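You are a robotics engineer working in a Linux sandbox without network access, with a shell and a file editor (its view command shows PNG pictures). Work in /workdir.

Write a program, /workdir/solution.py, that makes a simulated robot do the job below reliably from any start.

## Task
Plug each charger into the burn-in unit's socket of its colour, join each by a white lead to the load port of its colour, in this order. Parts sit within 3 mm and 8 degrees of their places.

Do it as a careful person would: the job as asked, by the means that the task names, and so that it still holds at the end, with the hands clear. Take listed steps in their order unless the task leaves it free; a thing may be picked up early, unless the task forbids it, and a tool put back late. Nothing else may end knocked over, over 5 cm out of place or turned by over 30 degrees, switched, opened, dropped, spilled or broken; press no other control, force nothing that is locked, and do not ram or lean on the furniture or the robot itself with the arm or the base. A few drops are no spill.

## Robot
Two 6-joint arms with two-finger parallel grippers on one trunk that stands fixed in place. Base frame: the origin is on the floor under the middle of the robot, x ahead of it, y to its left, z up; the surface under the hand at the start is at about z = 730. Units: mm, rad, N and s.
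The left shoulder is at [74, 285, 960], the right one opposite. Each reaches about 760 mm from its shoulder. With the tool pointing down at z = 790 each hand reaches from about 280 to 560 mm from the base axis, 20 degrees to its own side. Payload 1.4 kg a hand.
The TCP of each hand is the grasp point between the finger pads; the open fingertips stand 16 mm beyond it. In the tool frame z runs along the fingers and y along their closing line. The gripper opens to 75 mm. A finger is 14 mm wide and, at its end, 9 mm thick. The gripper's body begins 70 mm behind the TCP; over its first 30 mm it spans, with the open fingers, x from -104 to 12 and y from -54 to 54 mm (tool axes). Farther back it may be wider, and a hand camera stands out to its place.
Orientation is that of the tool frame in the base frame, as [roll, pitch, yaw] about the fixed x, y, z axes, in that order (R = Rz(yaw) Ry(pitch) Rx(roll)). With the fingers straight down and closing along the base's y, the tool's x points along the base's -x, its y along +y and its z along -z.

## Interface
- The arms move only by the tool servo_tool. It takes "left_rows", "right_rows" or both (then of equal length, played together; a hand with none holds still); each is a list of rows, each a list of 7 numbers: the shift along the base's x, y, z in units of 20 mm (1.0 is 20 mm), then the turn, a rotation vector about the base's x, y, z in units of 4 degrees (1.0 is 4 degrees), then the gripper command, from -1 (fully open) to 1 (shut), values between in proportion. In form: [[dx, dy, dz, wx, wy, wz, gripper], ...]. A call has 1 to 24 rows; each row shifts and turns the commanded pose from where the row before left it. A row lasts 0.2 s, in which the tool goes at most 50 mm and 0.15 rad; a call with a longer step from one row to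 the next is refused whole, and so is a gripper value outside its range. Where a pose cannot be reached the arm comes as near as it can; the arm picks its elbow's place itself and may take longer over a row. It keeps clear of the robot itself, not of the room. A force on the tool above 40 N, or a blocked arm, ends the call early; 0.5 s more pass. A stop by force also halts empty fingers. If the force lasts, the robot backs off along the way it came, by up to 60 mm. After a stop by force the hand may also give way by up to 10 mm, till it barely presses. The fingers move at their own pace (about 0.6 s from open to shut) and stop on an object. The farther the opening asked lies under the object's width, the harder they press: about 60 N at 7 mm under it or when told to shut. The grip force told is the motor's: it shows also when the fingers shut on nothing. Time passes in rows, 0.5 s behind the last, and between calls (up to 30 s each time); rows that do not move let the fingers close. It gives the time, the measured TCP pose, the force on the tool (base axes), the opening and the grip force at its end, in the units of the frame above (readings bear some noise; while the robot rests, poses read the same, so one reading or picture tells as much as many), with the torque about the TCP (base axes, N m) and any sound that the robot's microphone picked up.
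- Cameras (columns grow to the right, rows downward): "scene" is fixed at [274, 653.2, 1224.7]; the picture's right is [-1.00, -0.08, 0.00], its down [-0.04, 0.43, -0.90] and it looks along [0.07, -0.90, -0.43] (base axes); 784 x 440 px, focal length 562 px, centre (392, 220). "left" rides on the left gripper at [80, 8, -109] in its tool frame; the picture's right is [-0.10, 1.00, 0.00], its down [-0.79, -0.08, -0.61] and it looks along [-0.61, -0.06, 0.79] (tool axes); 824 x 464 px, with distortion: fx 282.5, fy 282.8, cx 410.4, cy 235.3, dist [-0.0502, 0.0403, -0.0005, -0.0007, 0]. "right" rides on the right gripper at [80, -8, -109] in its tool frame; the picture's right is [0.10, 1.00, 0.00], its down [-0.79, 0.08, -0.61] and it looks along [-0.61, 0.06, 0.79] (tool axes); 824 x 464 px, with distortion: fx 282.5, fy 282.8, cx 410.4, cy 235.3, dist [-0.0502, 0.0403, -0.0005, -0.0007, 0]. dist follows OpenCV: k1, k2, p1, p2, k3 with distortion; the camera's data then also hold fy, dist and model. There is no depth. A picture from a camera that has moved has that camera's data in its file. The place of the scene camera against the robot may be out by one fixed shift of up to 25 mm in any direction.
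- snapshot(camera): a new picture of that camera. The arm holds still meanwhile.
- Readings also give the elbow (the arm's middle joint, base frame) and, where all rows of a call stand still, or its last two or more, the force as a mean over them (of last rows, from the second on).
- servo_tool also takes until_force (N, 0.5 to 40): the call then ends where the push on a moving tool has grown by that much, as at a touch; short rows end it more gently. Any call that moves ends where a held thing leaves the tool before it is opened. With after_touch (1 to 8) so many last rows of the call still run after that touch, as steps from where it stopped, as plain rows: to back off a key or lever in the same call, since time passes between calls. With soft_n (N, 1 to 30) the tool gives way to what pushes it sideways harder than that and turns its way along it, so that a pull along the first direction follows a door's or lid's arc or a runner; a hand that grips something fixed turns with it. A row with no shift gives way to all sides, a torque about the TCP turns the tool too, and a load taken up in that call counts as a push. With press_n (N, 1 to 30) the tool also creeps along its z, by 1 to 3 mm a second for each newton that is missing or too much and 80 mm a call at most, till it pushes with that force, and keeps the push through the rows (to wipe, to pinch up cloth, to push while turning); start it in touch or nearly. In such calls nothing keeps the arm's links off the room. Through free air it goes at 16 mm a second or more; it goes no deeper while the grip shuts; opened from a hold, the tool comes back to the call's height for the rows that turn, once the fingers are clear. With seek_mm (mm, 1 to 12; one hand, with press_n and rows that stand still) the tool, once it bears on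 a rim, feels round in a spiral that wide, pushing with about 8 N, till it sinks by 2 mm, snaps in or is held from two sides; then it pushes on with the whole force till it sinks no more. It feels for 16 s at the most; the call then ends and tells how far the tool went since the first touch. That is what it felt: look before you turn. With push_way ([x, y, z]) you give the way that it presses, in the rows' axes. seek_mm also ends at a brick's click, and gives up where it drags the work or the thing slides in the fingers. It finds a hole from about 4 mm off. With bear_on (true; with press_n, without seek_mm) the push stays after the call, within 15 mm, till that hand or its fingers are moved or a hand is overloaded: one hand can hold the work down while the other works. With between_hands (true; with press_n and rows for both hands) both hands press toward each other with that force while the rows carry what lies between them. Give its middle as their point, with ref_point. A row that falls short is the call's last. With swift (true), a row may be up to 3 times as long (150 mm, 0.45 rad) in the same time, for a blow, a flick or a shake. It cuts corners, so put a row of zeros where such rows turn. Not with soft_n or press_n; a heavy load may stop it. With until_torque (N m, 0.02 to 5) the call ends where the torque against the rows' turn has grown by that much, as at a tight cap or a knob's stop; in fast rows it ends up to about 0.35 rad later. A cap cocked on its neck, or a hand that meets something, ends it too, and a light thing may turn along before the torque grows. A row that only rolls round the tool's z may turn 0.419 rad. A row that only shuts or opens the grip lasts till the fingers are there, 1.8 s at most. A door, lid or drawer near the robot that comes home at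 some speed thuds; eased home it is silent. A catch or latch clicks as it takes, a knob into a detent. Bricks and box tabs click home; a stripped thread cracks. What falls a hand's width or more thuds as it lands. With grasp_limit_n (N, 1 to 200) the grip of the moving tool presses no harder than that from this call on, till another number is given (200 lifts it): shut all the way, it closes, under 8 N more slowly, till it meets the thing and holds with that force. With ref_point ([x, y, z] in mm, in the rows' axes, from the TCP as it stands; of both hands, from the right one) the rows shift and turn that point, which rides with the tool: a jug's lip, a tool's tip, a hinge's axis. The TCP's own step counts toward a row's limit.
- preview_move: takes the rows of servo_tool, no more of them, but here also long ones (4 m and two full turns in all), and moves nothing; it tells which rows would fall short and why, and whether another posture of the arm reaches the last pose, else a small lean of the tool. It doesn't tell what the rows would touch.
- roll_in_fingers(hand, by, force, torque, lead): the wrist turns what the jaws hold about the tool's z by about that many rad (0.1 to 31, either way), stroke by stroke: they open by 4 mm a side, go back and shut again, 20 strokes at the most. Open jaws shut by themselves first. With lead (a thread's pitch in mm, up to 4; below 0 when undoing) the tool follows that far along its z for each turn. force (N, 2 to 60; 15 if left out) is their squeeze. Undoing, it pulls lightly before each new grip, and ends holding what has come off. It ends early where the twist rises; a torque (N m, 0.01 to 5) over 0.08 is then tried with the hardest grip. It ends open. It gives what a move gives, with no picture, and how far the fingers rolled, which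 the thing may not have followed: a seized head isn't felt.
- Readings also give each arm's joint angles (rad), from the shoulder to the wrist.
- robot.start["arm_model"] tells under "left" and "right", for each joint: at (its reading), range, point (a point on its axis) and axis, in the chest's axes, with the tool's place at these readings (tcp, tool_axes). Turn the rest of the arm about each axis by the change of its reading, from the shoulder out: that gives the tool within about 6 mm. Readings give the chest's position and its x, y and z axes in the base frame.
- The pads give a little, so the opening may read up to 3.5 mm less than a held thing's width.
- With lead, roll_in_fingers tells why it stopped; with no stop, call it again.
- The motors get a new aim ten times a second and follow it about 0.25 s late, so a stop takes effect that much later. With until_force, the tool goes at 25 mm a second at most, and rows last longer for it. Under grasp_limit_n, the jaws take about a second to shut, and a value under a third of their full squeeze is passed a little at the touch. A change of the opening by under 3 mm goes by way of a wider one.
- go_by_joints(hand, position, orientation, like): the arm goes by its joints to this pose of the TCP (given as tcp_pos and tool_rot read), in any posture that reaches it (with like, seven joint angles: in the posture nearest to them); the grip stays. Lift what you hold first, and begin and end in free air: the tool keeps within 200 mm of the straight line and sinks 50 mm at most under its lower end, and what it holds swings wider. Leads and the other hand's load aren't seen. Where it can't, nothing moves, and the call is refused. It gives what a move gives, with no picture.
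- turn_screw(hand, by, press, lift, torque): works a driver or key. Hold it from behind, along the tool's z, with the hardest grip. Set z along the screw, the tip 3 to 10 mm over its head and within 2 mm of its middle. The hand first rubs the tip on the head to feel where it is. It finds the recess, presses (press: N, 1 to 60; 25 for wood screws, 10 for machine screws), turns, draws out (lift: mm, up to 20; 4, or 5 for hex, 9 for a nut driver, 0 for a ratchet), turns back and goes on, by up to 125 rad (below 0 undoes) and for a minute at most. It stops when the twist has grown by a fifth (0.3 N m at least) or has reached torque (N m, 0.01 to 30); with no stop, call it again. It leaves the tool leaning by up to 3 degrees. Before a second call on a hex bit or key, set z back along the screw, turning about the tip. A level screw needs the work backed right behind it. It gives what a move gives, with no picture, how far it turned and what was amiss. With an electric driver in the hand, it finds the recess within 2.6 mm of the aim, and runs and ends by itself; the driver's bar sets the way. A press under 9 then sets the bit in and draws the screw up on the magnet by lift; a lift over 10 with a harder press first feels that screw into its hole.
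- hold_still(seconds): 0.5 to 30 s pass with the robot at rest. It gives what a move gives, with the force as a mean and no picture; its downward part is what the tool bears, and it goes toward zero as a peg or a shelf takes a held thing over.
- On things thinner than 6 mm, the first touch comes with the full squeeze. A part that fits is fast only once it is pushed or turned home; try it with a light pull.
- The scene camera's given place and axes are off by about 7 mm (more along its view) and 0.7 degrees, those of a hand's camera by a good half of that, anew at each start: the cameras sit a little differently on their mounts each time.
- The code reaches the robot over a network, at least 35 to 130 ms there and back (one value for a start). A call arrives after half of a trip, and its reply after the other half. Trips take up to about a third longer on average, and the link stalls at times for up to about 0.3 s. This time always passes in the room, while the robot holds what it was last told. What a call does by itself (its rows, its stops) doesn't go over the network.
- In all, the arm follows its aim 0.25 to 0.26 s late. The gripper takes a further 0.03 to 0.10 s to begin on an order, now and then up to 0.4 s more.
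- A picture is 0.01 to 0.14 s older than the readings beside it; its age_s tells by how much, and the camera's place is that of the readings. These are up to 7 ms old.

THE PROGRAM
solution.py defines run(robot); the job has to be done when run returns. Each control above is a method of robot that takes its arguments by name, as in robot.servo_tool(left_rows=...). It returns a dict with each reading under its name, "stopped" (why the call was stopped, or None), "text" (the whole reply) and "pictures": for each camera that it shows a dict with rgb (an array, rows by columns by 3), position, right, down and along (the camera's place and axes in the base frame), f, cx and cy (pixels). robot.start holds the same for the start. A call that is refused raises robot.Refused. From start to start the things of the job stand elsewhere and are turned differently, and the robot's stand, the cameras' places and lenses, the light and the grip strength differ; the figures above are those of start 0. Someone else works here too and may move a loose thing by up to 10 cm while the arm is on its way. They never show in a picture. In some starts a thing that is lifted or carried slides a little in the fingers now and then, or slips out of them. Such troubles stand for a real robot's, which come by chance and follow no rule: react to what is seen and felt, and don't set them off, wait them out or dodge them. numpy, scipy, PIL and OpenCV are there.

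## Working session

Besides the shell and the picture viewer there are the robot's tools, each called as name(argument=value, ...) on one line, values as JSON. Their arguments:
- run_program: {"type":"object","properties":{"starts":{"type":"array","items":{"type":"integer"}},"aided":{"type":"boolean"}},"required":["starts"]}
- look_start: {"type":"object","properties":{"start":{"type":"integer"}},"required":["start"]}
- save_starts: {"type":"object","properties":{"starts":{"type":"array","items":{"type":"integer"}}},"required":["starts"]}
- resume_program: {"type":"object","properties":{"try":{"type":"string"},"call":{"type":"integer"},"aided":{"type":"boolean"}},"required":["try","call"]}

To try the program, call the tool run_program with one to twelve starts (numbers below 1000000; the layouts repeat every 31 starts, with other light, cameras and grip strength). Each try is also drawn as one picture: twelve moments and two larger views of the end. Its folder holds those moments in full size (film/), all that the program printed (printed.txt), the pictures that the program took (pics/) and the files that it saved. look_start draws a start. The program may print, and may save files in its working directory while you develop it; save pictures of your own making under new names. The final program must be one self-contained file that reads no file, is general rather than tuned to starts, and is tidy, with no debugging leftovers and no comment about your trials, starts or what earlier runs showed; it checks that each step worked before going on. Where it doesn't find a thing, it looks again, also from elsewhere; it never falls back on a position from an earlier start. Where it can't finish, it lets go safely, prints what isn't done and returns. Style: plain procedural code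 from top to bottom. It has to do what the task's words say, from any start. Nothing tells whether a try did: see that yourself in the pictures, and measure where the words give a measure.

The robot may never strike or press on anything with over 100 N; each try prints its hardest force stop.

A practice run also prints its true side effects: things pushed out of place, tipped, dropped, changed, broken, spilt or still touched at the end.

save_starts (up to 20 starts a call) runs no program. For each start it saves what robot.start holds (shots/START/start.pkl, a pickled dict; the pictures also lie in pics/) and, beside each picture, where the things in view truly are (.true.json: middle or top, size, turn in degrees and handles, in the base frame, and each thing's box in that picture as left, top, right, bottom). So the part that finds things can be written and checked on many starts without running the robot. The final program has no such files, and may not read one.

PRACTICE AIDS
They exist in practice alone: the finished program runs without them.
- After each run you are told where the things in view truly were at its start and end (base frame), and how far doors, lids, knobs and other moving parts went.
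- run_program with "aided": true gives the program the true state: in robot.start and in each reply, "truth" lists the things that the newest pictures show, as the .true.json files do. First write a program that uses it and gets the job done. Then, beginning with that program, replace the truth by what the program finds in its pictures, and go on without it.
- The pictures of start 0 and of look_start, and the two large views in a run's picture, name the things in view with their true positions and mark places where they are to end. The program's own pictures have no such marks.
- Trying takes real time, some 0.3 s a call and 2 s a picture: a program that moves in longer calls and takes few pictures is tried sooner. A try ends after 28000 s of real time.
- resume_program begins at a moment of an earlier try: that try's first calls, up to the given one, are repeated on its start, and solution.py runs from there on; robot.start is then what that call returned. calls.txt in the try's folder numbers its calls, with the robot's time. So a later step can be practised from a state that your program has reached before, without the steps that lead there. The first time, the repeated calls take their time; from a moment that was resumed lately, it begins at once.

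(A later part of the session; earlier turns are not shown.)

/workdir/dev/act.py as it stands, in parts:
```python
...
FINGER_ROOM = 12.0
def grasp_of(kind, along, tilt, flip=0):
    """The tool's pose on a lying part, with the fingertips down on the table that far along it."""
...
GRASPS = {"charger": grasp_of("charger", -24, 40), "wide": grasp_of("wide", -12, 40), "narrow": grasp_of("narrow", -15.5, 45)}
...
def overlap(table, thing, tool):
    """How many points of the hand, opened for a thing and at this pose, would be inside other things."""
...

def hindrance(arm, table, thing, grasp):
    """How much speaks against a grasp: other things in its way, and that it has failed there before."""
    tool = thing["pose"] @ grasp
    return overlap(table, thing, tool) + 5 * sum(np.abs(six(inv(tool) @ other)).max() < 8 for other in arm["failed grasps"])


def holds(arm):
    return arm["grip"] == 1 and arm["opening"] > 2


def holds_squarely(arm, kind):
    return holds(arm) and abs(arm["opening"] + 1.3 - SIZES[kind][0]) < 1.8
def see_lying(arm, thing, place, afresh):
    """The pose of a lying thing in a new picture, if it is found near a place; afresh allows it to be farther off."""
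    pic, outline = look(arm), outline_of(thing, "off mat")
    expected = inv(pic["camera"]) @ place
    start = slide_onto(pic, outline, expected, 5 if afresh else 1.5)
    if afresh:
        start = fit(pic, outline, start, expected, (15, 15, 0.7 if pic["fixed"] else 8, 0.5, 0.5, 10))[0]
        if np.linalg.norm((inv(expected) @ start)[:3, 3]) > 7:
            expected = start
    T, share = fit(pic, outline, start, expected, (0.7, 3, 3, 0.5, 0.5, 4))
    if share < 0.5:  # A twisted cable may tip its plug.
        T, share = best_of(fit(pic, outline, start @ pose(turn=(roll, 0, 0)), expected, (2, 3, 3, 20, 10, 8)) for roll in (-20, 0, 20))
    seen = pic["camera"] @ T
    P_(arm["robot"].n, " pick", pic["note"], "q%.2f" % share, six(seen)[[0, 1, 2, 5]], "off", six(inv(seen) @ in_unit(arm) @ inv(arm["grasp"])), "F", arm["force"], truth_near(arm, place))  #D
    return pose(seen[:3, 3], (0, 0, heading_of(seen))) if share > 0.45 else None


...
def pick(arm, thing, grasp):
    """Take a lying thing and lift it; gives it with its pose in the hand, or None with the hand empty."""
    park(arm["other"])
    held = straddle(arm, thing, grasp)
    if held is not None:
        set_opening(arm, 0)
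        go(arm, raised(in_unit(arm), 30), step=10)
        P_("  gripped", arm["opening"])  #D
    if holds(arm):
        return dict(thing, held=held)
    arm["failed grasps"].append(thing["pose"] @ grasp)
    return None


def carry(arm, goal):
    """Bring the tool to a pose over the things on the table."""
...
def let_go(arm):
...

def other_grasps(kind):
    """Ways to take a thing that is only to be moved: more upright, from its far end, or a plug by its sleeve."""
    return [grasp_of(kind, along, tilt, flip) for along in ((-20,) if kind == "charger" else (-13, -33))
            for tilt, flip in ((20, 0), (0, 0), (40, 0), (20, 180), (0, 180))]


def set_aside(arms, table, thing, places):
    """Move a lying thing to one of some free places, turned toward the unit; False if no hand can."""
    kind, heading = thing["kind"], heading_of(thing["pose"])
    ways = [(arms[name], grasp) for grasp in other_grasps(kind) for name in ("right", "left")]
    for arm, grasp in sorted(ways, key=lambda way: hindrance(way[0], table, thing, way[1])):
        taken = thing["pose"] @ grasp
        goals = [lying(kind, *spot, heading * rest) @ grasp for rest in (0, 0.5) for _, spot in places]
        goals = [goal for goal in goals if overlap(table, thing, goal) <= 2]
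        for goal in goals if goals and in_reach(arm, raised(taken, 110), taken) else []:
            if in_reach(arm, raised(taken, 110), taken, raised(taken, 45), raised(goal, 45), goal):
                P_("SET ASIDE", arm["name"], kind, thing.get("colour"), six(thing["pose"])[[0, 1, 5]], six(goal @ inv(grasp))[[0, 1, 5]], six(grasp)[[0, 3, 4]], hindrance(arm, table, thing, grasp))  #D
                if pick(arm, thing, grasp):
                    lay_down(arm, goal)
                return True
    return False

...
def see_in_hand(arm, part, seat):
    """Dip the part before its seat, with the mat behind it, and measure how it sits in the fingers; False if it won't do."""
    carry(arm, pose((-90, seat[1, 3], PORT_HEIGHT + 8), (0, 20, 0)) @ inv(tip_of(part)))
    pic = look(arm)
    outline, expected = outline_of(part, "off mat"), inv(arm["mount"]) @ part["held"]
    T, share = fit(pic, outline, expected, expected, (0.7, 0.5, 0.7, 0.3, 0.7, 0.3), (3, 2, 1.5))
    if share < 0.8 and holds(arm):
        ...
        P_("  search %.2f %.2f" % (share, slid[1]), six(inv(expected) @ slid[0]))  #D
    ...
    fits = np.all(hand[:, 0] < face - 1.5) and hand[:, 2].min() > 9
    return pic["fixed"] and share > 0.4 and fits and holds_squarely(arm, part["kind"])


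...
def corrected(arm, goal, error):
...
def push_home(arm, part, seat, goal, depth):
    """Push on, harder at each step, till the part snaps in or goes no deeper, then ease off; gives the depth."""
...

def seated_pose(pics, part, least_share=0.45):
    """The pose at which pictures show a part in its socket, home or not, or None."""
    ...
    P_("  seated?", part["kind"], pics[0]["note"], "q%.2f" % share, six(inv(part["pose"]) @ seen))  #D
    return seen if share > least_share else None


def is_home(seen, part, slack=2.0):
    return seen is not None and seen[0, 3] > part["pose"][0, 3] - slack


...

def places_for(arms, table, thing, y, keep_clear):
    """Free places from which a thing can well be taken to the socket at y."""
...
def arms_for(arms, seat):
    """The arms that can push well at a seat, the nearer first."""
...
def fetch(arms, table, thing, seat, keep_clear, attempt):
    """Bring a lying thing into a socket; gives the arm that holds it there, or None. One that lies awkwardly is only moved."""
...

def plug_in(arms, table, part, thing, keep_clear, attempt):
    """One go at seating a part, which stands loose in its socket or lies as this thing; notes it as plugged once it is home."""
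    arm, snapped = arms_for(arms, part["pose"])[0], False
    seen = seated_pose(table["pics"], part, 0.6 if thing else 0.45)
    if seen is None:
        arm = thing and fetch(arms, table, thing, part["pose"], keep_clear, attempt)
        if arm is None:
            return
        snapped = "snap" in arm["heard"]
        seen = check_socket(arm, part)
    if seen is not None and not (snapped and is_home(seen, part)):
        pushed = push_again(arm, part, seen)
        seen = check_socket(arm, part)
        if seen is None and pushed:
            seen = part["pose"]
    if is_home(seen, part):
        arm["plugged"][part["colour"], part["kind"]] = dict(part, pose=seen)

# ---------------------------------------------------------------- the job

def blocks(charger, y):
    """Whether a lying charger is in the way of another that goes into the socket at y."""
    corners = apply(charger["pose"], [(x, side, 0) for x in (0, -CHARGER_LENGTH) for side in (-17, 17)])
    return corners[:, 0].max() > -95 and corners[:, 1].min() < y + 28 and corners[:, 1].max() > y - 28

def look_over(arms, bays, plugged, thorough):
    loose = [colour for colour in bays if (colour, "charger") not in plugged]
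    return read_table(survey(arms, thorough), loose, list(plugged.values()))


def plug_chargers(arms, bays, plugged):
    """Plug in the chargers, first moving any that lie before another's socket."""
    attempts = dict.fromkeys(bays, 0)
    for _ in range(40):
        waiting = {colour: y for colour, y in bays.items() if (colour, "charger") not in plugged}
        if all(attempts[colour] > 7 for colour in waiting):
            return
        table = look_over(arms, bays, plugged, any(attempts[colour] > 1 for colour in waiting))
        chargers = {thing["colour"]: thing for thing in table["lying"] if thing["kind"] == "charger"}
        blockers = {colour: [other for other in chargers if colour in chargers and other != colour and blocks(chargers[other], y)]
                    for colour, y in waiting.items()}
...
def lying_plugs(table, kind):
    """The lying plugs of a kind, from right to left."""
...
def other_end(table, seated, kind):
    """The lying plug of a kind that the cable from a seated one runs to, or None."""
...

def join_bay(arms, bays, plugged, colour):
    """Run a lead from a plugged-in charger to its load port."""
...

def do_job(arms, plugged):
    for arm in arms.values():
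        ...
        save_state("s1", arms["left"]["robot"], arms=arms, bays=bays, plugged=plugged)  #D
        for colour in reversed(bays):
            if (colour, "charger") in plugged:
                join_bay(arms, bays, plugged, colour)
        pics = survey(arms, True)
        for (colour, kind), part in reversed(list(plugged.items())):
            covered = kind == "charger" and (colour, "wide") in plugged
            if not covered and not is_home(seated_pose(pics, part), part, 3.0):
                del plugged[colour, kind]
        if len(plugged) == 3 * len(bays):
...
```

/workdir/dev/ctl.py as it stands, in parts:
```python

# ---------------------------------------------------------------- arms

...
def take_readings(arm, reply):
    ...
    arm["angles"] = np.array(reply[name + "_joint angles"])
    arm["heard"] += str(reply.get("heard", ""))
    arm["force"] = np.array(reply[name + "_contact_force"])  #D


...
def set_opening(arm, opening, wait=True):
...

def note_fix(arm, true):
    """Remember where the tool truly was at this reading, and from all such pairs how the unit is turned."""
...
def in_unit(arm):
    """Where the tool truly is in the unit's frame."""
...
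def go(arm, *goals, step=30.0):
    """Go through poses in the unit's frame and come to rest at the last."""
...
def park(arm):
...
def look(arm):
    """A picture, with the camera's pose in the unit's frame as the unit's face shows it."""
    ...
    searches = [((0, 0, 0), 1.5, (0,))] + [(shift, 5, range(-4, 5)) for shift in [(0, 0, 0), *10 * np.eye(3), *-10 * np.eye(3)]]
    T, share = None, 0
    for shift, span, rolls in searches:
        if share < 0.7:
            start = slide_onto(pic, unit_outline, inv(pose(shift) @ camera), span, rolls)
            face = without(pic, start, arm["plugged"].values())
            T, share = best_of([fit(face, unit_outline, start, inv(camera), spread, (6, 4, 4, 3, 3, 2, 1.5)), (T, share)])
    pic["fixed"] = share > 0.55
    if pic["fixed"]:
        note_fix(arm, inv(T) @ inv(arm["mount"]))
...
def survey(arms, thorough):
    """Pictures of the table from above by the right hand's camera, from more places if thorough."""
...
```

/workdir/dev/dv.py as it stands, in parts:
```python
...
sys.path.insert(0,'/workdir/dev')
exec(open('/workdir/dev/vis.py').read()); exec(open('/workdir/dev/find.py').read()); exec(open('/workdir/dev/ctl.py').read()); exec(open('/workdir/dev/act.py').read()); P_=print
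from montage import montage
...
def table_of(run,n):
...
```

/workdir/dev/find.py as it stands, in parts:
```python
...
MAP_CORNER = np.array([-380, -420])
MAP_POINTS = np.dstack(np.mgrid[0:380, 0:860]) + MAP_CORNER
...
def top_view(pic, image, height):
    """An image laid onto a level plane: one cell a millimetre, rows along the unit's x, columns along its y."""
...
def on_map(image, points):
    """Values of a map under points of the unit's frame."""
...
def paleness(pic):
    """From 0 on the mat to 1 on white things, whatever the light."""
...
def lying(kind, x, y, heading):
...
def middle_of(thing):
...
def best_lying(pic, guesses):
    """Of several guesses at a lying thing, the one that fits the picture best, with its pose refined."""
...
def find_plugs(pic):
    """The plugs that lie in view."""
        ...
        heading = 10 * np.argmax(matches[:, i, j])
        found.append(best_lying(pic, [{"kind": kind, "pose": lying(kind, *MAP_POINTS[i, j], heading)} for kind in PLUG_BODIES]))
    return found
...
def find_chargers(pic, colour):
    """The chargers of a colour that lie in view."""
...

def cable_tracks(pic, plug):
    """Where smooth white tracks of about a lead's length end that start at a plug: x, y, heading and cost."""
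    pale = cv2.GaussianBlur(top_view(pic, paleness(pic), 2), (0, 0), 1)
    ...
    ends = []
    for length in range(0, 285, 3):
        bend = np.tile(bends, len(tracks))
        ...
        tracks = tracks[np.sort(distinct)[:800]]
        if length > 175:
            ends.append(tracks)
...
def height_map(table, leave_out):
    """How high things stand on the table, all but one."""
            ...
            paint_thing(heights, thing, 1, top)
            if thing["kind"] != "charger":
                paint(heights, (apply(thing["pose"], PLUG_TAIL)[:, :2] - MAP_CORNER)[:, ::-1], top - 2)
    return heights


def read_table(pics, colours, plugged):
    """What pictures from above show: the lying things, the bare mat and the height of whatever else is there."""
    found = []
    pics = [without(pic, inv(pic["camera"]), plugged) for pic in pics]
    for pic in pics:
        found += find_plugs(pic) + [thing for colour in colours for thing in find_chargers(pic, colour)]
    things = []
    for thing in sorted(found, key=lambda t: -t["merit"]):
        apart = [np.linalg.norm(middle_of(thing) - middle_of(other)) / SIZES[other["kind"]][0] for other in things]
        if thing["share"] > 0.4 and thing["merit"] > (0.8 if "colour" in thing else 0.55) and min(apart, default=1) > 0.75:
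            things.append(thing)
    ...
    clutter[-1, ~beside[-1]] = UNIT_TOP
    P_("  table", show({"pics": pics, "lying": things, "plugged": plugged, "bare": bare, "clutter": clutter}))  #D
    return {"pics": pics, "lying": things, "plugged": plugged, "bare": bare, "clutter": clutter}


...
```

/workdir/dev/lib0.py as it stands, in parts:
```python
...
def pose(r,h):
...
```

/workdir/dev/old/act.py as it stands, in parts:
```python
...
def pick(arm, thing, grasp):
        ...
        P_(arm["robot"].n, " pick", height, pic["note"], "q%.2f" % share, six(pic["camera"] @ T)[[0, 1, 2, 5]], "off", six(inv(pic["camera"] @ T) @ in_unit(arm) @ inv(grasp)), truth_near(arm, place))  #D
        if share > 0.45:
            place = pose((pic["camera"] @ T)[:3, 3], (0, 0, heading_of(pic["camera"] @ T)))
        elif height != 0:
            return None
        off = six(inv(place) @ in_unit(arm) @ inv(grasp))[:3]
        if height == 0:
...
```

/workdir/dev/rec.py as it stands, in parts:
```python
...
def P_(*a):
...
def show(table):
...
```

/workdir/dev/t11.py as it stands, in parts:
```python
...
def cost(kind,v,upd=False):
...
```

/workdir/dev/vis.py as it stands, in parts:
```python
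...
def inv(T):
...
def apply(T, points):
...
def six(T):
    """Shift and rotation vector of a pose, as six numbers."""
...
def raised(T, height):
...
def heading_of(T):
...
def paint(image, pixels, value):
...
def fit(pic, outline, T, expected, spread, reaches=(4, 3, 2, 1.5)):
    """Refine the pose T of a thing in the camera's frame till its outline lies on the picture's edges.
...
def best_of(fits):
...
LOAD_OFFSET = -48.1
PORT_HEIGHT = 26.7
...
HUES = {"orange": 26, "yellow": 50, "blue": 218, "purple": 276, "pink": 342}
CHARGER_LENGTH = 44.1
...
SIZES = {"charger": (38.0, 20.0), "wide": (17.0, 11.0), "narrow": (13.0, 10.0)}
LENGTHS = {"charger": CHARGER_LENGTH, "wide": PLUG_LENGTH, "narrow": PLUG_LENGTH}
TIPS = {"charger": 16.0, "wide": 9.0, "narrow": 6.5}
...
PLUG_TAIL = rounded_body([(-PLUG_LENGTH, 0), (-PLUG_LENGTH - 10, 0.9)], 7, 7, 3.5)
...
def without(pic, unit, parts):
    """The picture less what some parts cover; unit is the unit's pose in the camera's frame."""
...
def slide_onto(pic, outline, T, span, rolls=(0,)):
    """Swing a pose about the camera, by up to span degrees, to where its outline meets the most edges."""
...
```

```bash
cd /workdir && python - <<'E'
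def sub(f,a,b):
    s=open(f).read(); assert s.count(a)==1,(f,a,s.count(a)); open(f,'w').write(s.replace(a,b))
C,A,F='dev/ctl.py','dev/act.py','dev/find.py'
sub(C,'''    T, share = None, 0
    for shift, span, rolls in searches:
        if share < 0.7:
            start = slide_onto(pic, unit_outline, inv(pose(shift) @ camera), span, rolls)
            face = without(pic, start, arm["plugged"].values())
            T, share = best_of([fit(face, unit_outline, start, inv(camera), spread, (6, 4, 4, 3, 3, 2, 1.5)), (T, share)])
    pic["fixed"] = share > 0.55
''','''    T, share, enough = None, 0, 0.7 if holds(arm) else 0.92  # A held part hides some of the face.
    for shift, span, rolls in searches:
        start = slide_onto(pic, unit_outline, inv(pose(shift) @ camera), span, rolls)
        for _ in range(2):
            face = without(pic, start, arm["plugged"].values())
            start, agreed = fit(face, unit_outline, start, inv(camera), spread, (6, 4, 4, 3, 3, 2, 1.5))
            if T is None or agreed > share + 0.01:
                T, share = start, agreed
            if share > enough:
                break
        if share > enough:
            break
    pic["fixed"] = share > 0.55
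''')
sub(C,'''    arm["heard"] += str(reply.get("heard", ""))
''','''    arm["heard"] += str(reply.get("heard", ""))
    arm["time"] = reply["time_s"]
''')
sub(C,'''def note_fix(arm, true):''','''def holds(arm):
    return arm["grip"] == 1 and arm["opening"] > 0.8


def note_fix(arm, true):''')
sub(A,'''def holds(arm):
    return arm["grip"] == 1 and arm["opening"] > 2


''','')
# ---- table reading
sub(F,'''def cable_tracks(pic, plug):
    """Where smooth white tracks of about a lead's length end that start at a plug: x, y, heading and cost."""''','''def cable_tracks(pic, plug, shortest=175, longest=285):
    """Where smooth white tracks end that start at a plug, unless told of about a lead's length: x, y, heading and cost."""''')
sub(F,"for length in range(0, 285, 3):","for length in range(0, longest, 3):")
sub(F,"if length > 175:","if length > shortest:")
sub(F,'''            if thing["kind"] != "charger":
                paint(heights, (apply(thing["pose"], PLUG_TAIL)[:, :2] - MAP_CORNER)[:, ::-1], top - 2)
    return heights
''','''            if thing["kind"] != "charger":
                tail = apply(thing["pose"], PLUG_TAIL)[:, :2]
                if sum(other["colour"] == thing.get("colour") for other in table["plugged"]) == 3:
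                    tail = np.vstack([tail, tail * (0, 1) - (130, 0)])  # A joined lead arches out from its sockets.
                paint(heights, (tail - MAP_CORNER)[:, ::-1], top - 2)
    return heights


def cable_map(pics, things):
    """Where every picture that shows the place has something white on the table, other than these things."""
    pics = [without(pic, inv(pic["camera"]), things) for pic in pics]
    seen = np.array([top_view(pic, pic["clear"], 2) > 0.5 for pic in pics])
    white = np.array([cv2.dilate(top_view(pic, paleness(pic), 2), np.ones((3, 3))) > 0.6 for pic in pics])
    return seen.any(0) & (white | ~seen).all(0)
''')
sub(F,'''        apart = [np.linalg.norm(middle_of(thing) - middle_of(other)) / SIZES[other["kind"]][0] for other in things]
''','''        apart = [np.linalg.norm((middle_of(thing) - middle_of(other))[:2]) / SIZES[other["kind"]][0] for other in things + plugged]
''')
sub(F,'''    P_("  table", show({"pics": pics, "lying": things, "plugged": plugged, "bare": bare, "clutter": clutter}))  #D
    return {"pics": pics, "lying": things, "plugged": plugged, "bare": bare, "clutter": clutter}
''','''    table = {"pics": pics, "lying": things, "plugged": plugged, "bare": bare, "cables": cable_map(pics, things), "clutter": clutter}
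    P_("  table", show(table))  #D
    return table
''')
sub(A,'''def hindrance(arm, table, thing, grasp):
    """How much speaks against a grasp: other things in its way, and that it has failed there before."""
    tool = thing["pose"] @ grasp
    return overlap(table, thing, tool) + 5 * sum(np.abs(six(inv(tool) @ other)).max() < 8 for other in arm["failed grasps"])
''','''def crowding(table, thing, grasp):
    """How much is in the way of a grasp: other things, and cables that the fingertips would pinch too."""
    tool, width = thing["pose"] @ grasp, SIZES[thing["kind"]][0]
    sweep = [(x, side * (width / 2 + y), 16) for x in range(-7, 14, 2) for y in range(1, 8) for side in (-1, 1)]
    return overlap(table, thing, tool) + on_map(table["cables"], apply(tool, sweep)).sum() // 4


def hindrance(arm, table, thing, grasp):
    """How much speaks against a grasp: what is in its way, and that it has failed there before."""
    tool = thing["pose"] @ grasp
    return crowding(table, thing, grasp) + 5 * sum(np.abs(six(inv(tool) @ other)).max() < 8 for other in arm["failed grasps"])
''')
E
cat > dev/t30.py <<'E'
exec(open('/workdir/dev/dv.py').read())
import glob,re
for run in ['016_start%d'%s for s in range(12)]:
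    for f in sorted(glob.glob('/workdir/runs/%s/table*.pkl'%run)):
        n=int(f[-6:-4]); T=table_of(run,n); T['cables']=cable_map(T['pics'],T['lying'])
        out=[]
        for t in T['lying']:
            g=GRASPS[t['kind']]; o=overlap(T,t,t['pose']@g); c=crowding(T,t,g)
            if c>0: out.append('%s(%d,%d,%d)o%dc%d'%(t.get('colour',t['kind'])[:2],*t['pose'][:2,3],heading_of(t['pose']),o,c-o))
        if out and (n>=7 or n==1): print(run,n,' '.join(out))
E
time python dev/t30.py
```

```text
016_start0 1 wi(-94,256,-6)o3c0
016_start0 7 wi(-94,256,-4)o3c0
016_start0 8 wi(-94,256,-5)o3c0
016_start0 9 wi(-94,256,-5)o3c0
016_start0 10 wi(-94,257,-6)o3c0
016_start0 11 wi(-93,257,-5)o3c0
016_start0 12 wi(-93,256,-7)o3c0
016_start0 13 wi(-93,257,-5)o3c0
016_start0 14 wi(-94,256,-5)o3c0
016_start0 15 wi(-93,257,-5)o3c0
016_start0 16 wi(-94,256,-5)o3c0
016_start0 17 wi(-94,256,-5)o3c0
016_start1 10 na(-158,-130,-13)o0c7
016_start1 15 wi(-135,83,-21)o0c7
016_start1 16 na(-174,53,158)o12c0
016_start2 15 wi(-141,187,-15)o0c2
016_start2 17 na(-147,136,-57)o4c0
016_start3 7 na(-104,-321,17)o5c0
016_start3 8 na(-103,-321,17)o5c0
016_start3 11 na(-170,-44,-6)o0c3
016_start4 7 wi(-194,-82,24)o0c8
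016_start4 8 wi(-194,-82,24)o0c9
016_start4 9 wi(-194,-82,24)o0c6
016_start4 10 wi(-194,-83,24)o0c6
016_start4 11 wi(-194,-81,24)o0c5
016_start4 12 wi(-123,-105,-8)o0c5
016_start4 14 na(-47,-90,9)o22c0
016_start4 15 na(-48,-90,9)o24c0
016_start4 16 na(-50,-89,-3)o24c0
016_start4 17 na(-50,-89,-4)o23c0
016_start4 26 wi(-65,-63,38)o8c0 na(-171,-226,69)o9c0
016_start4 27 wi(-64,-64,40)o9c0 na(-171,-226,69)o9c0
016_start4 29 wi(-198,92,17)o0c6 na(-151,-63,14)o12c0 na(-181,-58,-59)o0c4
016_start4 30 wi(-191,97,37)o0c4
016_start4 33 na(-106,50,27)o8c3 wi(-190,97,38)o0c3
016_start4 34 na(-170,161,31)o0c5 na(-100,54,-52)o15c0
016_start4 35 na(-170,161,31)o0c5 na(-101,53,-52)o13c0
016_start4 38 wi(-126,74,72)o2c0
016_start4 39 wi(-73,2,137)o39c0
016_start5 10 na(-159,-62,12)o0c3
016_start5 12 na(-159,-62,13)o0c2 na(-199,42,1)o0c3
016_start5 13 na(-158,-62,12)o0c3 wi(-181,-114,11)o0c5
016_start5 14 wi(-167,-20,11)o0c7 wi(-200,86,1)o0c7 na(-159,-62,11)o0c3
016_start5 15 na(-158,-62,12)o0c2
016_start5 17 wi(-201,86,2)o0c3
016_start5 20 na(-147,173,7)o0c7
016_start5 22 na(-134,152,-59)o4c0
016_start6 9 wi(-141,-115,3)o0c8
016_start6 11 na(-167,-53,-12)o0c3
016_start6 13 na(-150,78,3)o0c6
016_start7 11 na(-140,-178,-53)o0c1
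016_start7 22 wi(-25,-119,2)o20c0
016_start7 24 na(-161,61,4)o0c2
016_start7 25 na(-161,60,3)o0c3
016_start7 28 wi(-25,-119,2)o20c0
016_start9 10 wi(-155,-20,0)o0c6
016_start9 12 na(-170,53,19)o0c1
016_start9 17 na(-223,138,-70)o9c0 wi(-122,201,-22)o1c0
016_start9 18 na(-222,133,-99)o1c0
016_start10 1 wi(-69,258,-21)o10c0 na(-85,219,-20)o8c0
016_start10 7 wi(-176,31,-5)o0c2 wi(-68,259,-24)o9c0 na(-83,220,-24)o8c0
016_start10 8 wi(-68,259,-26)o8c0 na(-84,220,-24)o8c0 na(-133,-154,-12)o0c2
016_start10 9 wi(-67,259,-25)o9c0 wi(-175,31,-5)o0c1 na(-83,220,-25)o9c0 na(-134,-154,-13)o0c1
016_start10 10 wi(-67,259,-25)o9c0 na(-84,221,-24)o9c0
016_start10 20 wi(-68,259,-22)o10c0 na(-84,221,-23)o8c0
016_start10 21 wi(-68,259,-25)o8c0 na(-83,221,-24)o9c0 wi(-53,-19,92)o8c0
016_start10 22 wi(-67,260,-26)o8c0 wi(-53,-19,92)o9c0 na(-83,222,-24)o8c0
016_start11 9 wi(-121,-126,-27)o0c3
016_start11 12 na(-171,-57,-32)o0c2
016_start11 19 na(-167,152,-75)o8c0
real	1m13.420s
user	1m11.916s
sys	0m5.976s
```

```bash
cd /workdir && python dev/tv.py 016_start5 12,13,14,20 && cp dev/m.png dev/a.png && python dev/tv.py 016_start1 10,15,16 && python -c "
import cv2,numpy as np
a=cv2.imread('dev/a.png');b=cv2.imread('dev/m.png');cv2.imwrite('dev/m.png',cv2.resize(np.vstack([a,b]),None,fx=0.85,fy=0.85,interpolation=cv2.INTER_AREA))"; grep "table #1[56]" -A3 runs/016_start1/out.txt | cut -c1-200
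```

```text
  table #15 wi(-166,263,23)90 na(-148,225,23)81 wi(-135,83,-21)81 na(-151,43,-21)95 na(-177,-63,-79)97
  costs [[2.4, 5.3, 20.0], [20.0, 2.6, 20.0], [20.0, 20.0, 7.4]]
  seated? narrow U1.00 5.0 q0.08 [-0. -0.  0. -0. -0. -0.]
PLUG IN narrow None [-177.3  -63.7  -79.7] to -48 None overlap None attempt 0
--
  table #16 wi(-165,263,23)86 na(-148,224,22)76 wi(-136,83,-21)79 na(-174,53,158)77 na(-114,-53,-20)95
  costs [[2.1, 20.0, 20.0], [20.0, 17.5, 20.0], [20.0, 20.0, 3.8]]
  seated? narrow U1.00 3.8 q0.03 [ 0.  -0.1  0.   0.   0.   0. ]
PLUG IN narrow None [-114.4  -53.9  -20.5] to -48 right overlap 0 attempt 1
```

View /workdir/dev/m.png

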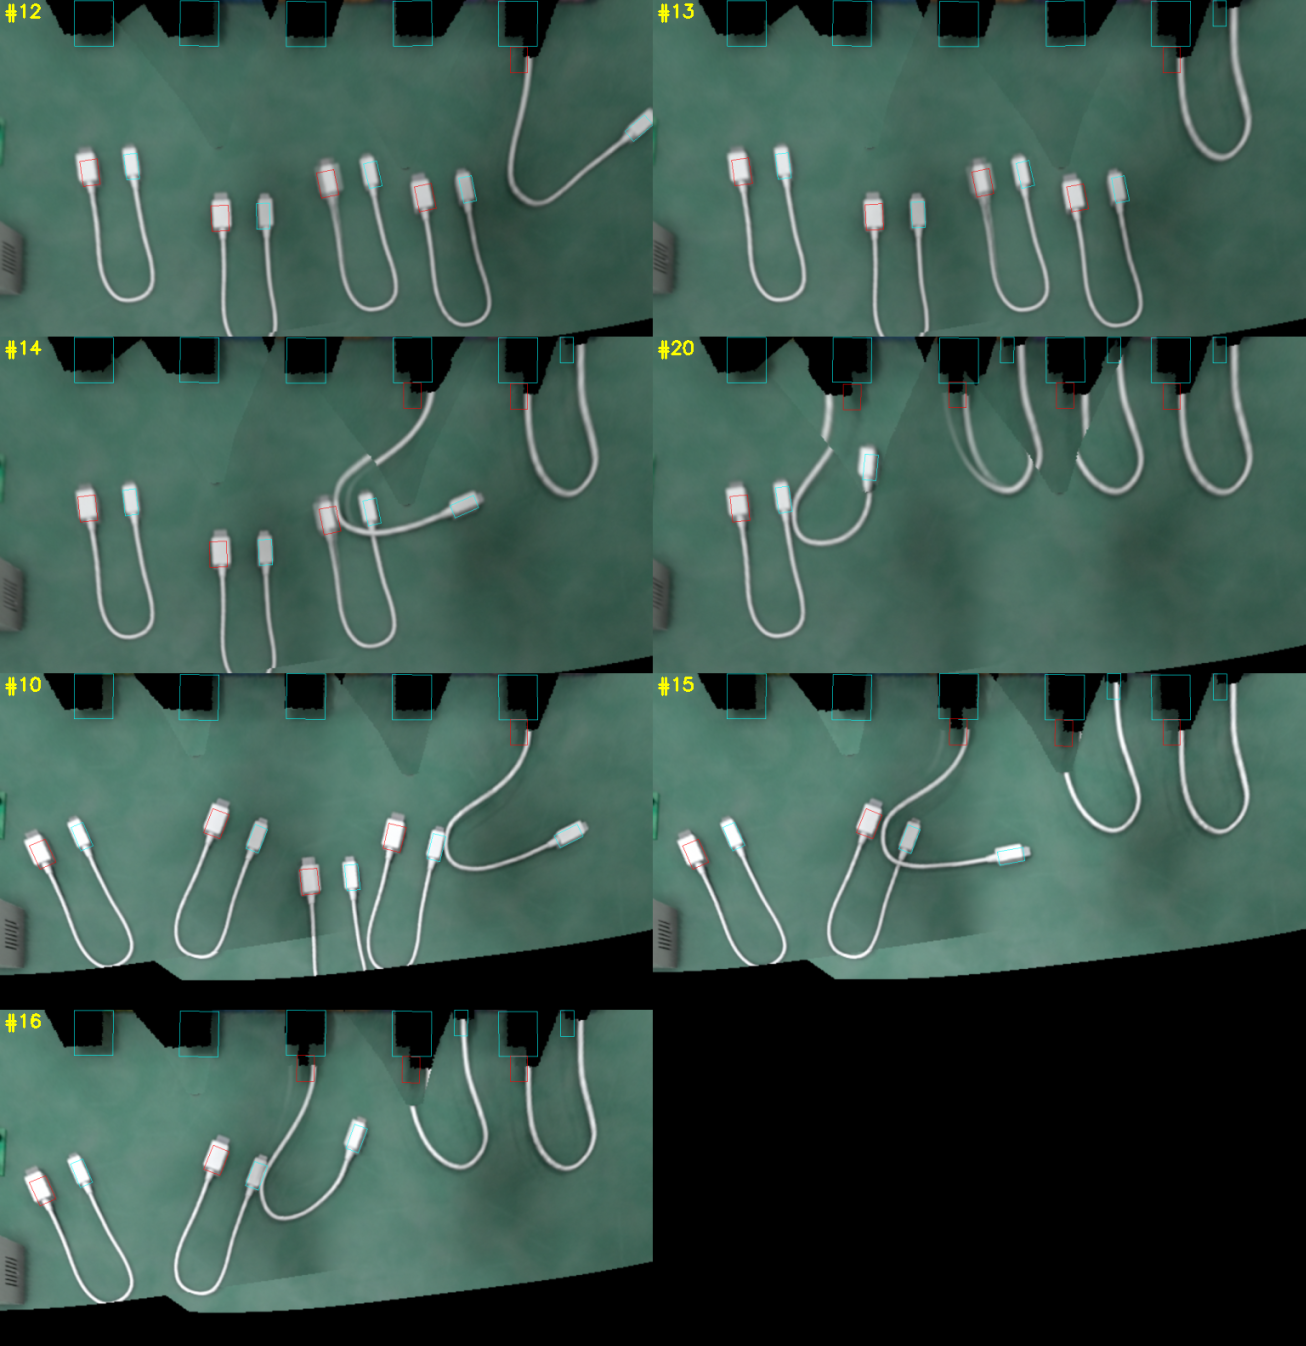

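```bash
cd /workdir && python - <<'E'
import re
def sub(f,a,b):
    s=open(f).read(); assert s.count(a)==1,(f,a,s.count(a)); open(f,'w').write(s.replace(a,b))
C,A,F='dev/ctl.py','dev/act.py','dev/find.py'
s=open(F).read(); i=s.index('def cable_map'); j=s.index('def read_table'); open(F,'w').write(s[:i]+s[j:])
sub(F,''', "cables": cable_map(pics, things)''','')
sub(F,'''        found += find_plugs(pic) + [thing for colour in colours for thing in find_chargers(pic, colour)]
''','''        finds = find_plugs(pic) + [thing for colour in colours for thing in find_chargers(pic, colour)]
        finds = [thing for thing in finds if thing["share"] > 0.4 and thing["merit"] > (0.8 if "colour" in thing else 0.55)]
        cables = top_view(without(pic, inv(pic["camera"]), finds), paleness(pic), 2) > 0.6
        found += [dict(thing, cables=cables) for thing in finds]
''')
sub(F,'''        if thing["share"] > 0.4 and thing["merit"] > (0.8 if "colour" in thing else 0.55) and min(apart, default=1) > 0.75:''','''        if min(apart, default=1) > 0.75:''')
sub(F,'''        found.append(best_lying(pic, [{"kind": kind, "pose": lying(kind, *MAP_POINTS[i, j], heading)} for kind in PLUG_BODIES]))''',
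'''        found.append(best_lying(pic, [{"kind": kind, "pose": lying(kind, *MAP_POINTS[i, j], heading + turn)}
                                      for kind in PLUG_BODIES for turn in (0, 180)]))''')
sub(A,'on_map(table["cables"], ','on_map(thing["cables"], ')
E
cat > dev/t30.py <<'E'
exec(open('/workdir/dev/dv.py').read())
import glob,re
P_=lambda *a:None
show=lambda t:''
for run in ['016_start%d'%s for s in map(int,sys.argv[1].split(','))]:
    for f in sorted(glob.glob('/workdir/runs/%s/table*.pkl'%run)):
        n=int(f[-6:-4])
        if n<8 and n!=1: continue
        T0=table_of(run,n)
        T=read_table(T0['pics'],[c for c in HUES if not any(p['colour']==c and p['kind']=='charger' for p in T0['plugged'])],T0['plugged'])
        nm=lambda t:'%s(%d,%d,%d)%d'%(t.get('colour',t['kind'])[:2],*t['pose'][:2,3],heading_of(t['pose']),100*t['share'])
        same=lambda a,b:a['kind']==b['kind'] and np.abs(six(inv(a['pose'])@b['pose'])).max()<6
        out=['+'+nm(t) for t in T['lying'] if not any(same(t,u) for u in T0['lying'])]+['-'+nm(t) for t in T0['lying'] if not any(same(t,u) for u in T['lying'])]
        for t in T['lying']:
            g=GRASPS[t['kind']]; o=overlap(T,t,t['pose']@g); c=crowding(T,t,g)
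            if c>o: out.append(nm(t)+'o%dc%d'%(o,c-o))
        if out: print(run,n,' '.join(out),flush=True)
E
(OMP_NUM_THREADS=1 python dev/t30.py 0,1,2,3,4,5 > dev/o1.txt 2>&1 & OMP_NUM_THREADS=1 python dev/t30.py 6,7,8,9,10,11 > dev/o2.txt 2>&1; wait); cat dev/o1.txt dev/o2.txt
```

```text
Still running in the background as job /tmp/bash_jobs.1000/72b2b2f3a0d0 (pid 1493).
```

```bash
cd /workdir && python - <<'E'
def sub(f,a,b):
    s=open(f).read(); assert s.count(a)==1,(f,a,s.count(a)); open(f,'w').write(s.replace(a,b))
def between(f,a,b,new):
    s=open(f).read(); i=s.index(a); j=s.index(b,i); open(f,'w').write(s[:i]+new+s[j:])
C,A,F='dev/ctl.py','dev/act.py','dev/find.py'
sub(A,'''    return pose(seen[:3, 3], (0, 0, heading_of(seen))) if share > 0.45 else None
''','''    if share > 0.45:
        return pose(seen[:3, 3], (0, 0, heading_of(seen)))
    seen_twice = any(np.linalg.norm((tool - place)[:3, 3]) < 90 for tool in arm["failed grasps"])
    return place if seen_twice and pic["fixed"] else None  # What two surveys show is there, though hidden from here.
''')
sub(A,'''        set_opening(arm, 0)
        go(arm, raised(in_unit(arm), 30), step=10)
        P_("  gripped", arm["opening"])  #D
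''','''        set_opening(arm, 0)
        P_("  gripped", arm["opening"])  #D
        by_cable = np.linalg.norm(apply(grasp, (0, 0, 16))[:2]) > LENGTHS[thing["kind"]]
        if holds(arm) and by_cable == (arm["opening"] < 7.5):
            go(arm, raised(in_unit(arm), 30), step=10)
        else:
            let_go(arm)
''')
between(A,'def other_grasps','def set_aside','''def other_grasps(table, thing):
    """Ways to take a thing that is only to be moved: more upright, from its far end, or a plug by its sleeve or cable."""
    kind = thing["kind"]
    spots = [pose((along, 0, 0)) for along in ((-20,) if kind == "charger" else (-13, -33))]
    for length in () if kind == "charger" else (15, 36):
        tracks = [cable_tracks(pic, thing["pose"], length - 1, length + 1)[0] for pic in table["pics"]]
        x, y, heading, cost = min(tracks, key=lambda track: track[3])
        if cost < 2:
            spots.append(inv(thing["pose"]) @ pose((x, y, thing["pose"][2, 3]), (0, 0, np.degrees(heading) + 180)))
    return [spot @ grasp_of(kind, 0, tilt, flip) for spot in spots for tilt, flip in ((20, 0), (0, 0), (40, 0), (20, 180), (0, 180))]


''')
sub(A,"for grasp in other_grasps(kind) for name","for grasp in other_grasps(table, thing) for name")
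sub(A,'''    return pic["fixed"] and share > 0.4 and fits and holds_squarely(arm, part["kind"])
''','''    _, _, sunk, _, tipped, _ = six(GRASPS[part["kind"]] @ part["held"])
    return pic["fixed"] and share > 0.4 and fits and sunk > -7 and abs(tipped) < 8.5 and holds_squarely(arm, part["kind"])
''')
sub(A,"def seated_pose(pics, part, least_share=0.45):","def seated_pose(pics, part):")
sub(A,"share > least_share","share > 0.45")
between(A,'def is_home','def places_for','''def is_home(seen, part):
    """A wide plug may droop with its charger, which from above looks like standing out, so it is given more slack."""
    return seen is not None and seen[0, 3] > part["pose"][0, 3] - (6 if part["kind"] == "wide" else 2.4)


def check_socket(arm, part):
    """Look at a socket from close by, then from farther back if need be; gives the pose of the part in it, or None."""
    for _ in range(3):
        seen = seated_pose([look(arm)], part)
        if seen is not None:
            return seen
        go(arm, pose((-15, 0, 20)) @ in_unit(arm))
    return None


def hover_over(arm, part):
    park(arm["other"])
    set_opening(arm, SIZES[part["kind"]][0] + FINGER_ROOM, wait=False)
    carry(arm, pose((-20, 0, 45)) @ part["pose"] @ GRASPS[part["kind"]])


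def push_again(arm, part, seen):
    """Take a fresh hold of a part that stands in its socket, push it home and let go; False if there was no good hold."""
    kind, seat = part["kind"], part["pose"]
    out = min(seen[0, 3] - seat[0, 3], 0)
    place = seat @ pose((out, 0, 0))
    P_("  PUSH AGAIN", out)  #D
    hover_over(arm, part)
    for height in (20, 0, 0):
        look(arm)
        go(arm, raised(place @ pose((-1, 0, 0)) @ GRASPS[kind], height), step=8)
    look(arm)
    set_opening(arm, 0)
    gripped = holds_squarely(arm, kind)
    if gripped:
        held, arm["heard"] = dict(part, held=inv(in_unit(arm)) @ place), ""
        push_home(arm, held, seat, corrected(arm, arm["aim"], (TIPS[kind] + out, 0, 0)), TIPS[kind] + out)
    let_go(arm)
    return gripped


''')
between(A,'def plug_in','# ------------','''def plug_in(arms, table, part, thing, keep_clear, attempt):
    """One go at seating a part, which stands loose in its socket or lies as this thing; notes it as plugged once it is home."""
    arm, seen, firm = arms_for(arms, part["pose"])[0], None, False
    if seated_pose(table["pics"], part) is not None:
        hover_over(arm, part)
        seen = check_socket(arm, part)
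    if seen is None:
        arm = thing and fetch(arms, table, thing, part["pose"], keep_clear, attempt)
        if arm is None:
            return
        firm = "snap" in arm["heard"]
        let_go(arm)
        seen = check_socket(arm, part)
    if seen is not None and not (firm and is_home(seen, part)):
        firm = push_again(arm, part, seen)
        seen = check_socket(arm, part)
    if firm and is_home(seen, part):
        arm["plugged"][part["colour"], part["kind"]] = dict(part, pose=seen)

''')
between(A,'def look_over','def plug_chargers','''def look_over(arms, bays, plugged, thorough):
    """Survey the table; if thorough, also strike out the plugged parts that are no longer home."""
    if arms["right"]["time"] > TIME_LIMIT:
        raise TimeoutError("it has taken too long")
    pics = survey(arms, thorough)
    for (colour, kind), part in reversed(list(plugged.items())) if thorough else []:
        covered = kind == "charger" and (colour, "wide") in plugged
        if not covered and not is_home(seated_pose(pics, part), part):
            P_("MISSING", colour, kind)  #D
            del plugged[colour, kind]
    loose = [colour for colour in bays if (colour, "charger") not in plugged]
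    return read_table(pics, loose, list(plugged.values()))


''')
sub(A,'''# ---------------------------------------------------------------- the job
''','''# ---------------------------------------------------------------- the job

TIME_LIMIT = 7200.0

''')
between(A,'def join_bay','def do_job','''def first_end(table, y, swap):
    """The end of the rightmost lying lead that goes first to the bay at y, or None."""
    from_left = all(plug["pose"][1, 3] > y - 12 for plug in lying_plugs(table, "narrow"))
    kinds = ("wide", "narrow") if from_left == swap else ("narrow", "wide")  # So the cable doesn't cross itself.
    ends = [plug for kind in kinds for plug in lying_plugs(table, kind)[:1]]
    return min(ends, key=lambda end: crowding(table, end, GRASPS[end["kind"]]) > 2, default=None)


def join_bay(arms, bays, plugged, colour):
    """Run a lead from a plugged-in charger to its load port."""
    attempts = {"wide": 0, "narrow": 0}
    while (colour, "charger") in plugged:
        kinds = [kind for kind in attempts if (colour, kind) not in plugged]
        tried = sum(attempts[kind] for kind in kinds)
        if not kinds or tried > 9:
            return
        seats = {"wide": plugged[colour, "charger"]["pose"] @ pose((-CHARGER_LENGTH, 0, 0)),
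                 "narrow": pose((-0.8, bays[colour] + LOAD_OFFSET, PORT_HEIGHT))}
        before = len(plugged)
        table = look_over(arms, bays, plugged, tried > 1)
        if len(plugged) < before:
            continue
        if len(kinds) == 2:
            plug = first_end(table, bays[colour], swap=tried // 4 == 1)
            kind = plug["kind"] if plug else kinds[tried % 2]
        else:
            kind = kinds[0]
            plug = other_end(table, plugged[colour, "wide" if kind == "narrow" else "narrow"], kind)
        plug_in(arms, table, {"kind": kind, "colour": colour, "pose": seats[kind]}, plug, [], attempts[kind])
        attempts[kind] += 1


''')
between(A,'''        for colour in reversed(bays):
            if (colour, "charger") in plugged:''','def run','''        for colour in reversed(bays):
            join_bay(arms, bays, plugged, colour)
        look_over(arms, bays, plugged, True)
        if len(plugged) == 3 * len(bays):
            return


''')
E
cat dev/o1.txt dev/o2.txt
```

```text
016_start0 8 +na(-187,84,-158)82 -na(-163,93,20)91
016_start0 9 +na(-187,84,-159)86 +na(-123,217,174)84 -na(-164,93,20)81 -na(-98,215,-5)77
016_start0 10 +na(-166,-274,125)98 +na(-123,217,175)84 -na(-152,-295,-54)97 -na(-98,215,-4)77
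016_start0 11 +na(-123,217,174)88 -na(-98,215,-5)83
016_start0 12 +na(-187,85,-159)91 +na(-123,217,175)83 -na(-163,93,20)91 -na(-98,215,-4)82
016_start0 13 +na(-123,217,175)80 -na(-98,215,-5)78
016_start0 14 +na(-122,217,174)87 +na(-187,84,-159)82 -na(-98,215,-5)85 -na(-163,93,20)88
016_start0 15 +na(-186,85,-159)88 -na(-163,93,20)93
016_start0 17 +na(-122,217,174)85 -na(-97,215,-6)83
016_start1 8 +na(-171,214,-156)88 -na(-148,224,23)81
016_start1 9 +na(-171,215,-156)86 -na(-148,224,23)80
016_start1 10 +na(-171,214,-156)79 -na(-148,224,23)79
016_start1 12 +na(-171,214,-155)81 -na(-148,224,23)80
016_start1 15 +na(-171,215,-156)82 -na(-148,225,23)81 wi(-135,83,-21)81o0c5
016_start1 16 +na(-171,215,-157)86 +na(-150,43,-22)77 -na(-174,53,158)77 -na(-148,224,22)76
016_start1 17 +na(-171,215,-156)86 -na(-148,225,22)80
016_start1 19 +na(-171,215,-156)83 -na(-148,225,23)81
016_start2 9 +na(-119,-262,155)88 -na(-96,-273,-25)82
016_start2 10 +na(-165,56,-163)88 -na(-141,64,15)87
016_start2 11 +na(-144,-140,134)94 -na(-126,-158,-45)92
016_start2 13 +na(-140,-35,137)90 -na(-121,-52,-43)90
016_start3 8 +na(-163,201,-165)90 -na(-139,207,13)79
016_start3 9 +na(-116,-303,139)95 +na(-160,69,-178)91 +na(-163,201,-164)83 -na(-98,-318,-40)95 -na(-139,207,13)82 -na(-135,70,0)81
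016_start3 10 +na(-163,202,-165)85 +na(-160,70,-179)84 -na(-138,208,13)81 -na(-135,70,0)81
016_start3 11 +na(-163,201,-165)85 -na(-138,208,13)76
016_start3 12 +na(-160,70,-179)91 +na(-162,202,-165)83 -na(-135,70,0)89 -na(-138,208,13)82
016_start3 13 +na(-163,202,-165)85 -na(-138,208,13)80
016_start3 14 +na(-160,70,-179)87 -na(-135,70,0)83
016_start3 15 +na(-163,202,-165)91 -na(-138,208,13)84
016_start3 16 +na(-162,203,-165)79 -na(-138,209,13)79
016_start4 8 wi(-194,-82,24)70o0c5
016_start4 9 wi(-194,-82,24)71o0c4
016_start4 10 wi(-194,-83,24)71o0c5
016_start4 11 wi(-194,-81,24)69o0c4
016_start4 12 +na(-72,-92,-177)86 -na(-47,-91,2)85 wi(-123,-105,-8)78o0c2
016_start4 14 -na(-47,-90,9)85
016_start4 15 +na(-72,-94,-169)91 -na(-48,-90,9)85
016_start4 27 +na(-180,-250,-110)72 -na(-171,-226,69)68
016_start4 29 wi(-198,92,17)93o0c3 na(-181,-58,-59)69o0c2
016_start4 30 +na(-136,41,-172)87 -na(-111,44,6)86 wi(-191,97,37)86o0c2
016_start4 33 wi(-190,97,38)86o0c2
016_start4 34 na(-170,161,31)89o0c5
016_start4 35 +na(-118,70,132)90 -na(-101,53,-52)88 na(-170,161,31)90o0c6
016_start6 9 wi(-141,-115,3)98o0c5
016_start6 11 +na(-140,-158,143)93 -na(-120,-173,-36)90 na(-167,-53,-12)79o0c2
016_start6 12 +na(-136,213,-172)84 -na(-111,216,7)83
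016_start6 13 na(-150,78,3)90o0c4
016_start6 14 +na(-137,213,-172)75 -na(-112,216,7)75
016_start6 15 +na(-136,65,146)94 -na(-115,51,-34)90
016_start7 11 +na(-152,-157,126)90 +na(-182,172,-151)84 -na(-140,-178,-53)89 -na(-160,184,28)81
016_start7 22 -wi(-25,-119,2)73
016_start7 25 na(-161,60,3)94o0c7
016_start7 28 +na(-180,173,-150)81 -na(-158,185,28)79 -wi(-25,-119,2)73
016_start7 29 +na(-180,174,-151)81 -na(-157,186,28)71
016_start8 11 +na(-113,-279,-178)93 -na(-87,-279,2)92
016_start8 13 +na(-80,231,179)90 +wi(-80,272,179)71 -na(-55,231,0)83 -wi(-55,272,0)67
016_start8 14 +na(-170,-26,176)61 -na(-145,-28,-4)59
016_start8 16 +na(-187,99,-177)87 -na(-162,98,2)86
016_start8 18 +na(-80,231,178)86 -na(-55,231,0)83
016_start8 20 +wi(-71,259,-144)82 -wi(-52,273,36)77
016_start9 8 +na(-164,-292,115)77 -na(-153,-314,-64)74
016_start10 1 +na(-181,144,150)87 -na(-159,132,-29)86
016_start10 8 +na(-106,231,154)80 +na(-179,146,149)79 +na(-158,-148,166)77 -na(-157,133,-31)78 -na(-84,220,-24)76 -na(-133,-154,-12)74 na(-158,-148,166)77o14c6
016_start10 9 +na(-178,147,149)84 +na(-158,-148,167)82 -na(-157,134,-31)83 -na(-134,-154,-13)79
016_start10 10 +na(-178,148,149)75 +na(-202,-11,175)64 -na(-157,135,-31)73 -na(-179,-9,-5)63
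016_start10 20 +na(-178,147,149)81 -na(-156,134,-31)80
016_start10 21 +na(-178,149,149)81 -na(-156,133,-30)79
016_start10 22 +na(-106,232,155)78 -na(-83,222,-24)78
016_start11 8 +na(-162,-152,152)90 -na(-140,-163,-27)83
016_start11 9 +na(-162,-152,153)94 -na(-140,-163,-26)90
016_start11 10 +na(-162,-152,152)89 -na(-140,-163,-26)85
016_start11 12 na(-171,-57,-32)82o0c1
```

```bash
cd /workdir && kill -- -$(cat /tmp/bash_jobs.1000/72b2b2f3a0d0/pid) 2>/dev/null; python - <<'E'
def sub(f,a,b):
    s=open(f).read(); assert s.count(a)==1,(f,a,s.count(a)); open(f,'w').write(s.replace(a,b))
F='dev/find.py'
sub(F,'''        found.append(best_lying(pic, [{"kind": kind, "pose": lying(kind, *MAP_POINTS[i, j], heading + turn)}
                                      for kind in PLUG_BODIES for turn in (0, 180)]))''','''        found.append(best_lying(pic, [{"kind": kind, "pose": lying(kind, *MAP_POINTS[i, j], heading)} for kind in PLUG_BODIES]))''')
sub(F,'''        apart = [np.linalg.norm((middle_of(thing) - middle_of(other))[:2]) / SIZES[other["kind"]][0] for other in things + plugged]
''','''        others = things + [part for part in plugged if part["kind"] == "charger"]
        apart = [np.linalg.norm((middle_of(thing) - middle_of(other))[:2]) / SIZES[other["kind"]][0] for other in others]
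''')
E
cat > dev/t31.py <<'E'
exec(open('/workdir/dev/dv.py').read())
import time
P_=lambda *a:None
show=lambda t:''
for run,n,near in (('016_start4',16,(-50,-89)),('016_start4',11,(-194,-82)),('016_start10',21,(-53,-19)),('016_start10',21,(-68,259)),('016_start10',21,(-84,221))):
    T0=table_of(run,n); T=read_table(T0['pics'],[],T0['plugged'])
    t=min(T['lying'],key=lambda t:np.linalg.norm(t['pose'][:2,3]-near))
    t0=time.time(); G=other_grasps(T,t)
    print(run,n,t['kind'],six(t['pose']),time.time()-t0,'main',crowding(T,t,GRASPS[t['kind']]))
    for k in range(0,len(G),5): print('   ',apply(t['pose']@G[k],(0,0,16)),six(G[k+1])[3:],[int(crowding(T,t,g)) for g in G[k:k+5]])
    print(first_end(T,-104,False)['kind'])
    if near==(-68,259):
        cv2.imwrite('/workdir/dev/a.png',np.uint8(np.clip(height_map(T,None)*3,0,255))[::-1,::-1])
E
python dev/t31.py; python dev/tv.py 016_start10 1,20,21,22; python -c "
import cv2,numpy as np
a=cv2.imread('/workdir/dev/a.png');b=cv2.imread('/workdir/dev/m.png');a=cv2.copyMakeBorder(a,0,0,0,b.shape[1]-a.shape[1],0);cv2.imwrite('/workdir/dev/m.png',np.vstack([a,b]))"
```

```text
016_start4 16 narrow [-50.65 -89.45   5.    -0.     0.    -3.99] 0.38443422317504883 main 24
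    [-63.62 -88.55   2.23] [  0. 180.   0.] [32, 80, 24, 40, 35]
    [-83.57 -87.15   2.23] [  0. 180.   0.] [25, 60, 18, 29, 20]
    [-100.57  -86.41    2.23] [ 21.93 178.66   0.  ] [21, 31, 10, 21, 15]
    [-119.12  -75.13    2.23] [ 31.25 177.26   0.  ] [3, 9, 0, 5, 0]
wide
016_start4 11 wide [-194.85  -82.      5.45   -0.04   -0.02   24.24] 0.3575630187988281 main 4
    [-206.7   -87.33    2.17] [  0. 180.   0.] [5, 5, 5, 4, 3]
    [-224.94  -95.54    2.17] [  0. 180.   0.] [8, 8, 9, 7, 7]
    [-241.97 -106.15    2.17] [  -0.01 -179.99   -0.06] [5, 5, 6, 7, 7]
    [-261.13 -112.24    2.17] [  -0.   -179.99   -0.06] [0, 0, 0, 1, 2]
narrow
016_start10 21 wide [-53.98 -19.96   5.53  -0.02  -0.01  92.03] 0.3360328674316406 main 8
    [-53.52 -32.95   2.25] [  0. 180.   0.] [21, 25, 7, 24, 6]
    [-52.81 -52.94   2.25] [  0. 180.   0.] [7, 23, 16, 2, 27]
    [-47.95 -74.82   2.25] [ -0.01 180.     0.02] [31, 16, 37, 30, 36]
    [-47.2  -95.81   2.25] [ -0.01 180.     0.02] [36, 37, 41, 32, 43]
narrow
016_start10 21 wide [-68.4  259.07   5.51  -0.    -0.01 -25.59] 0.3475160598754883 main 8
    [-80.13 264.68   2.23] [  0. 180.   0.] [0, 10, 9, 1, 0]
    [-98.17 273.32   2.23] [  0. 180.   0.] [0, 1, 12, 2, 0]
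    [-112.73  284.61    2.23] [   0.01 -179.99    0.  ] [0, 0, 18, 3, 0]
    [-131.67  293.68    2.23] [   0.01 -179.99    0.  ] [0, 0, 14, 0, 0]
narrow
016_start10 21 narrow [-83.68 221.67   4.96  -0.01   0.04 -24.63] 0.36426258087158203 main 9
    [-95.5  227.09   2.19] [  0. 180.   0.] [0, 4, 6, 5, 0]
    [-113.68  235.42    2.21] [  0. 180.   0.] [3, 3, 13, 5, 3]
    [-129.01  247.76    2.19] [  0.1  179.96   0.03] [0, 0, 13, 0, 0]
    [-150.29  248.11    2.19] [-18.75 178.98   0.03] [0, 0, 3, 0, 0]
narrow
```

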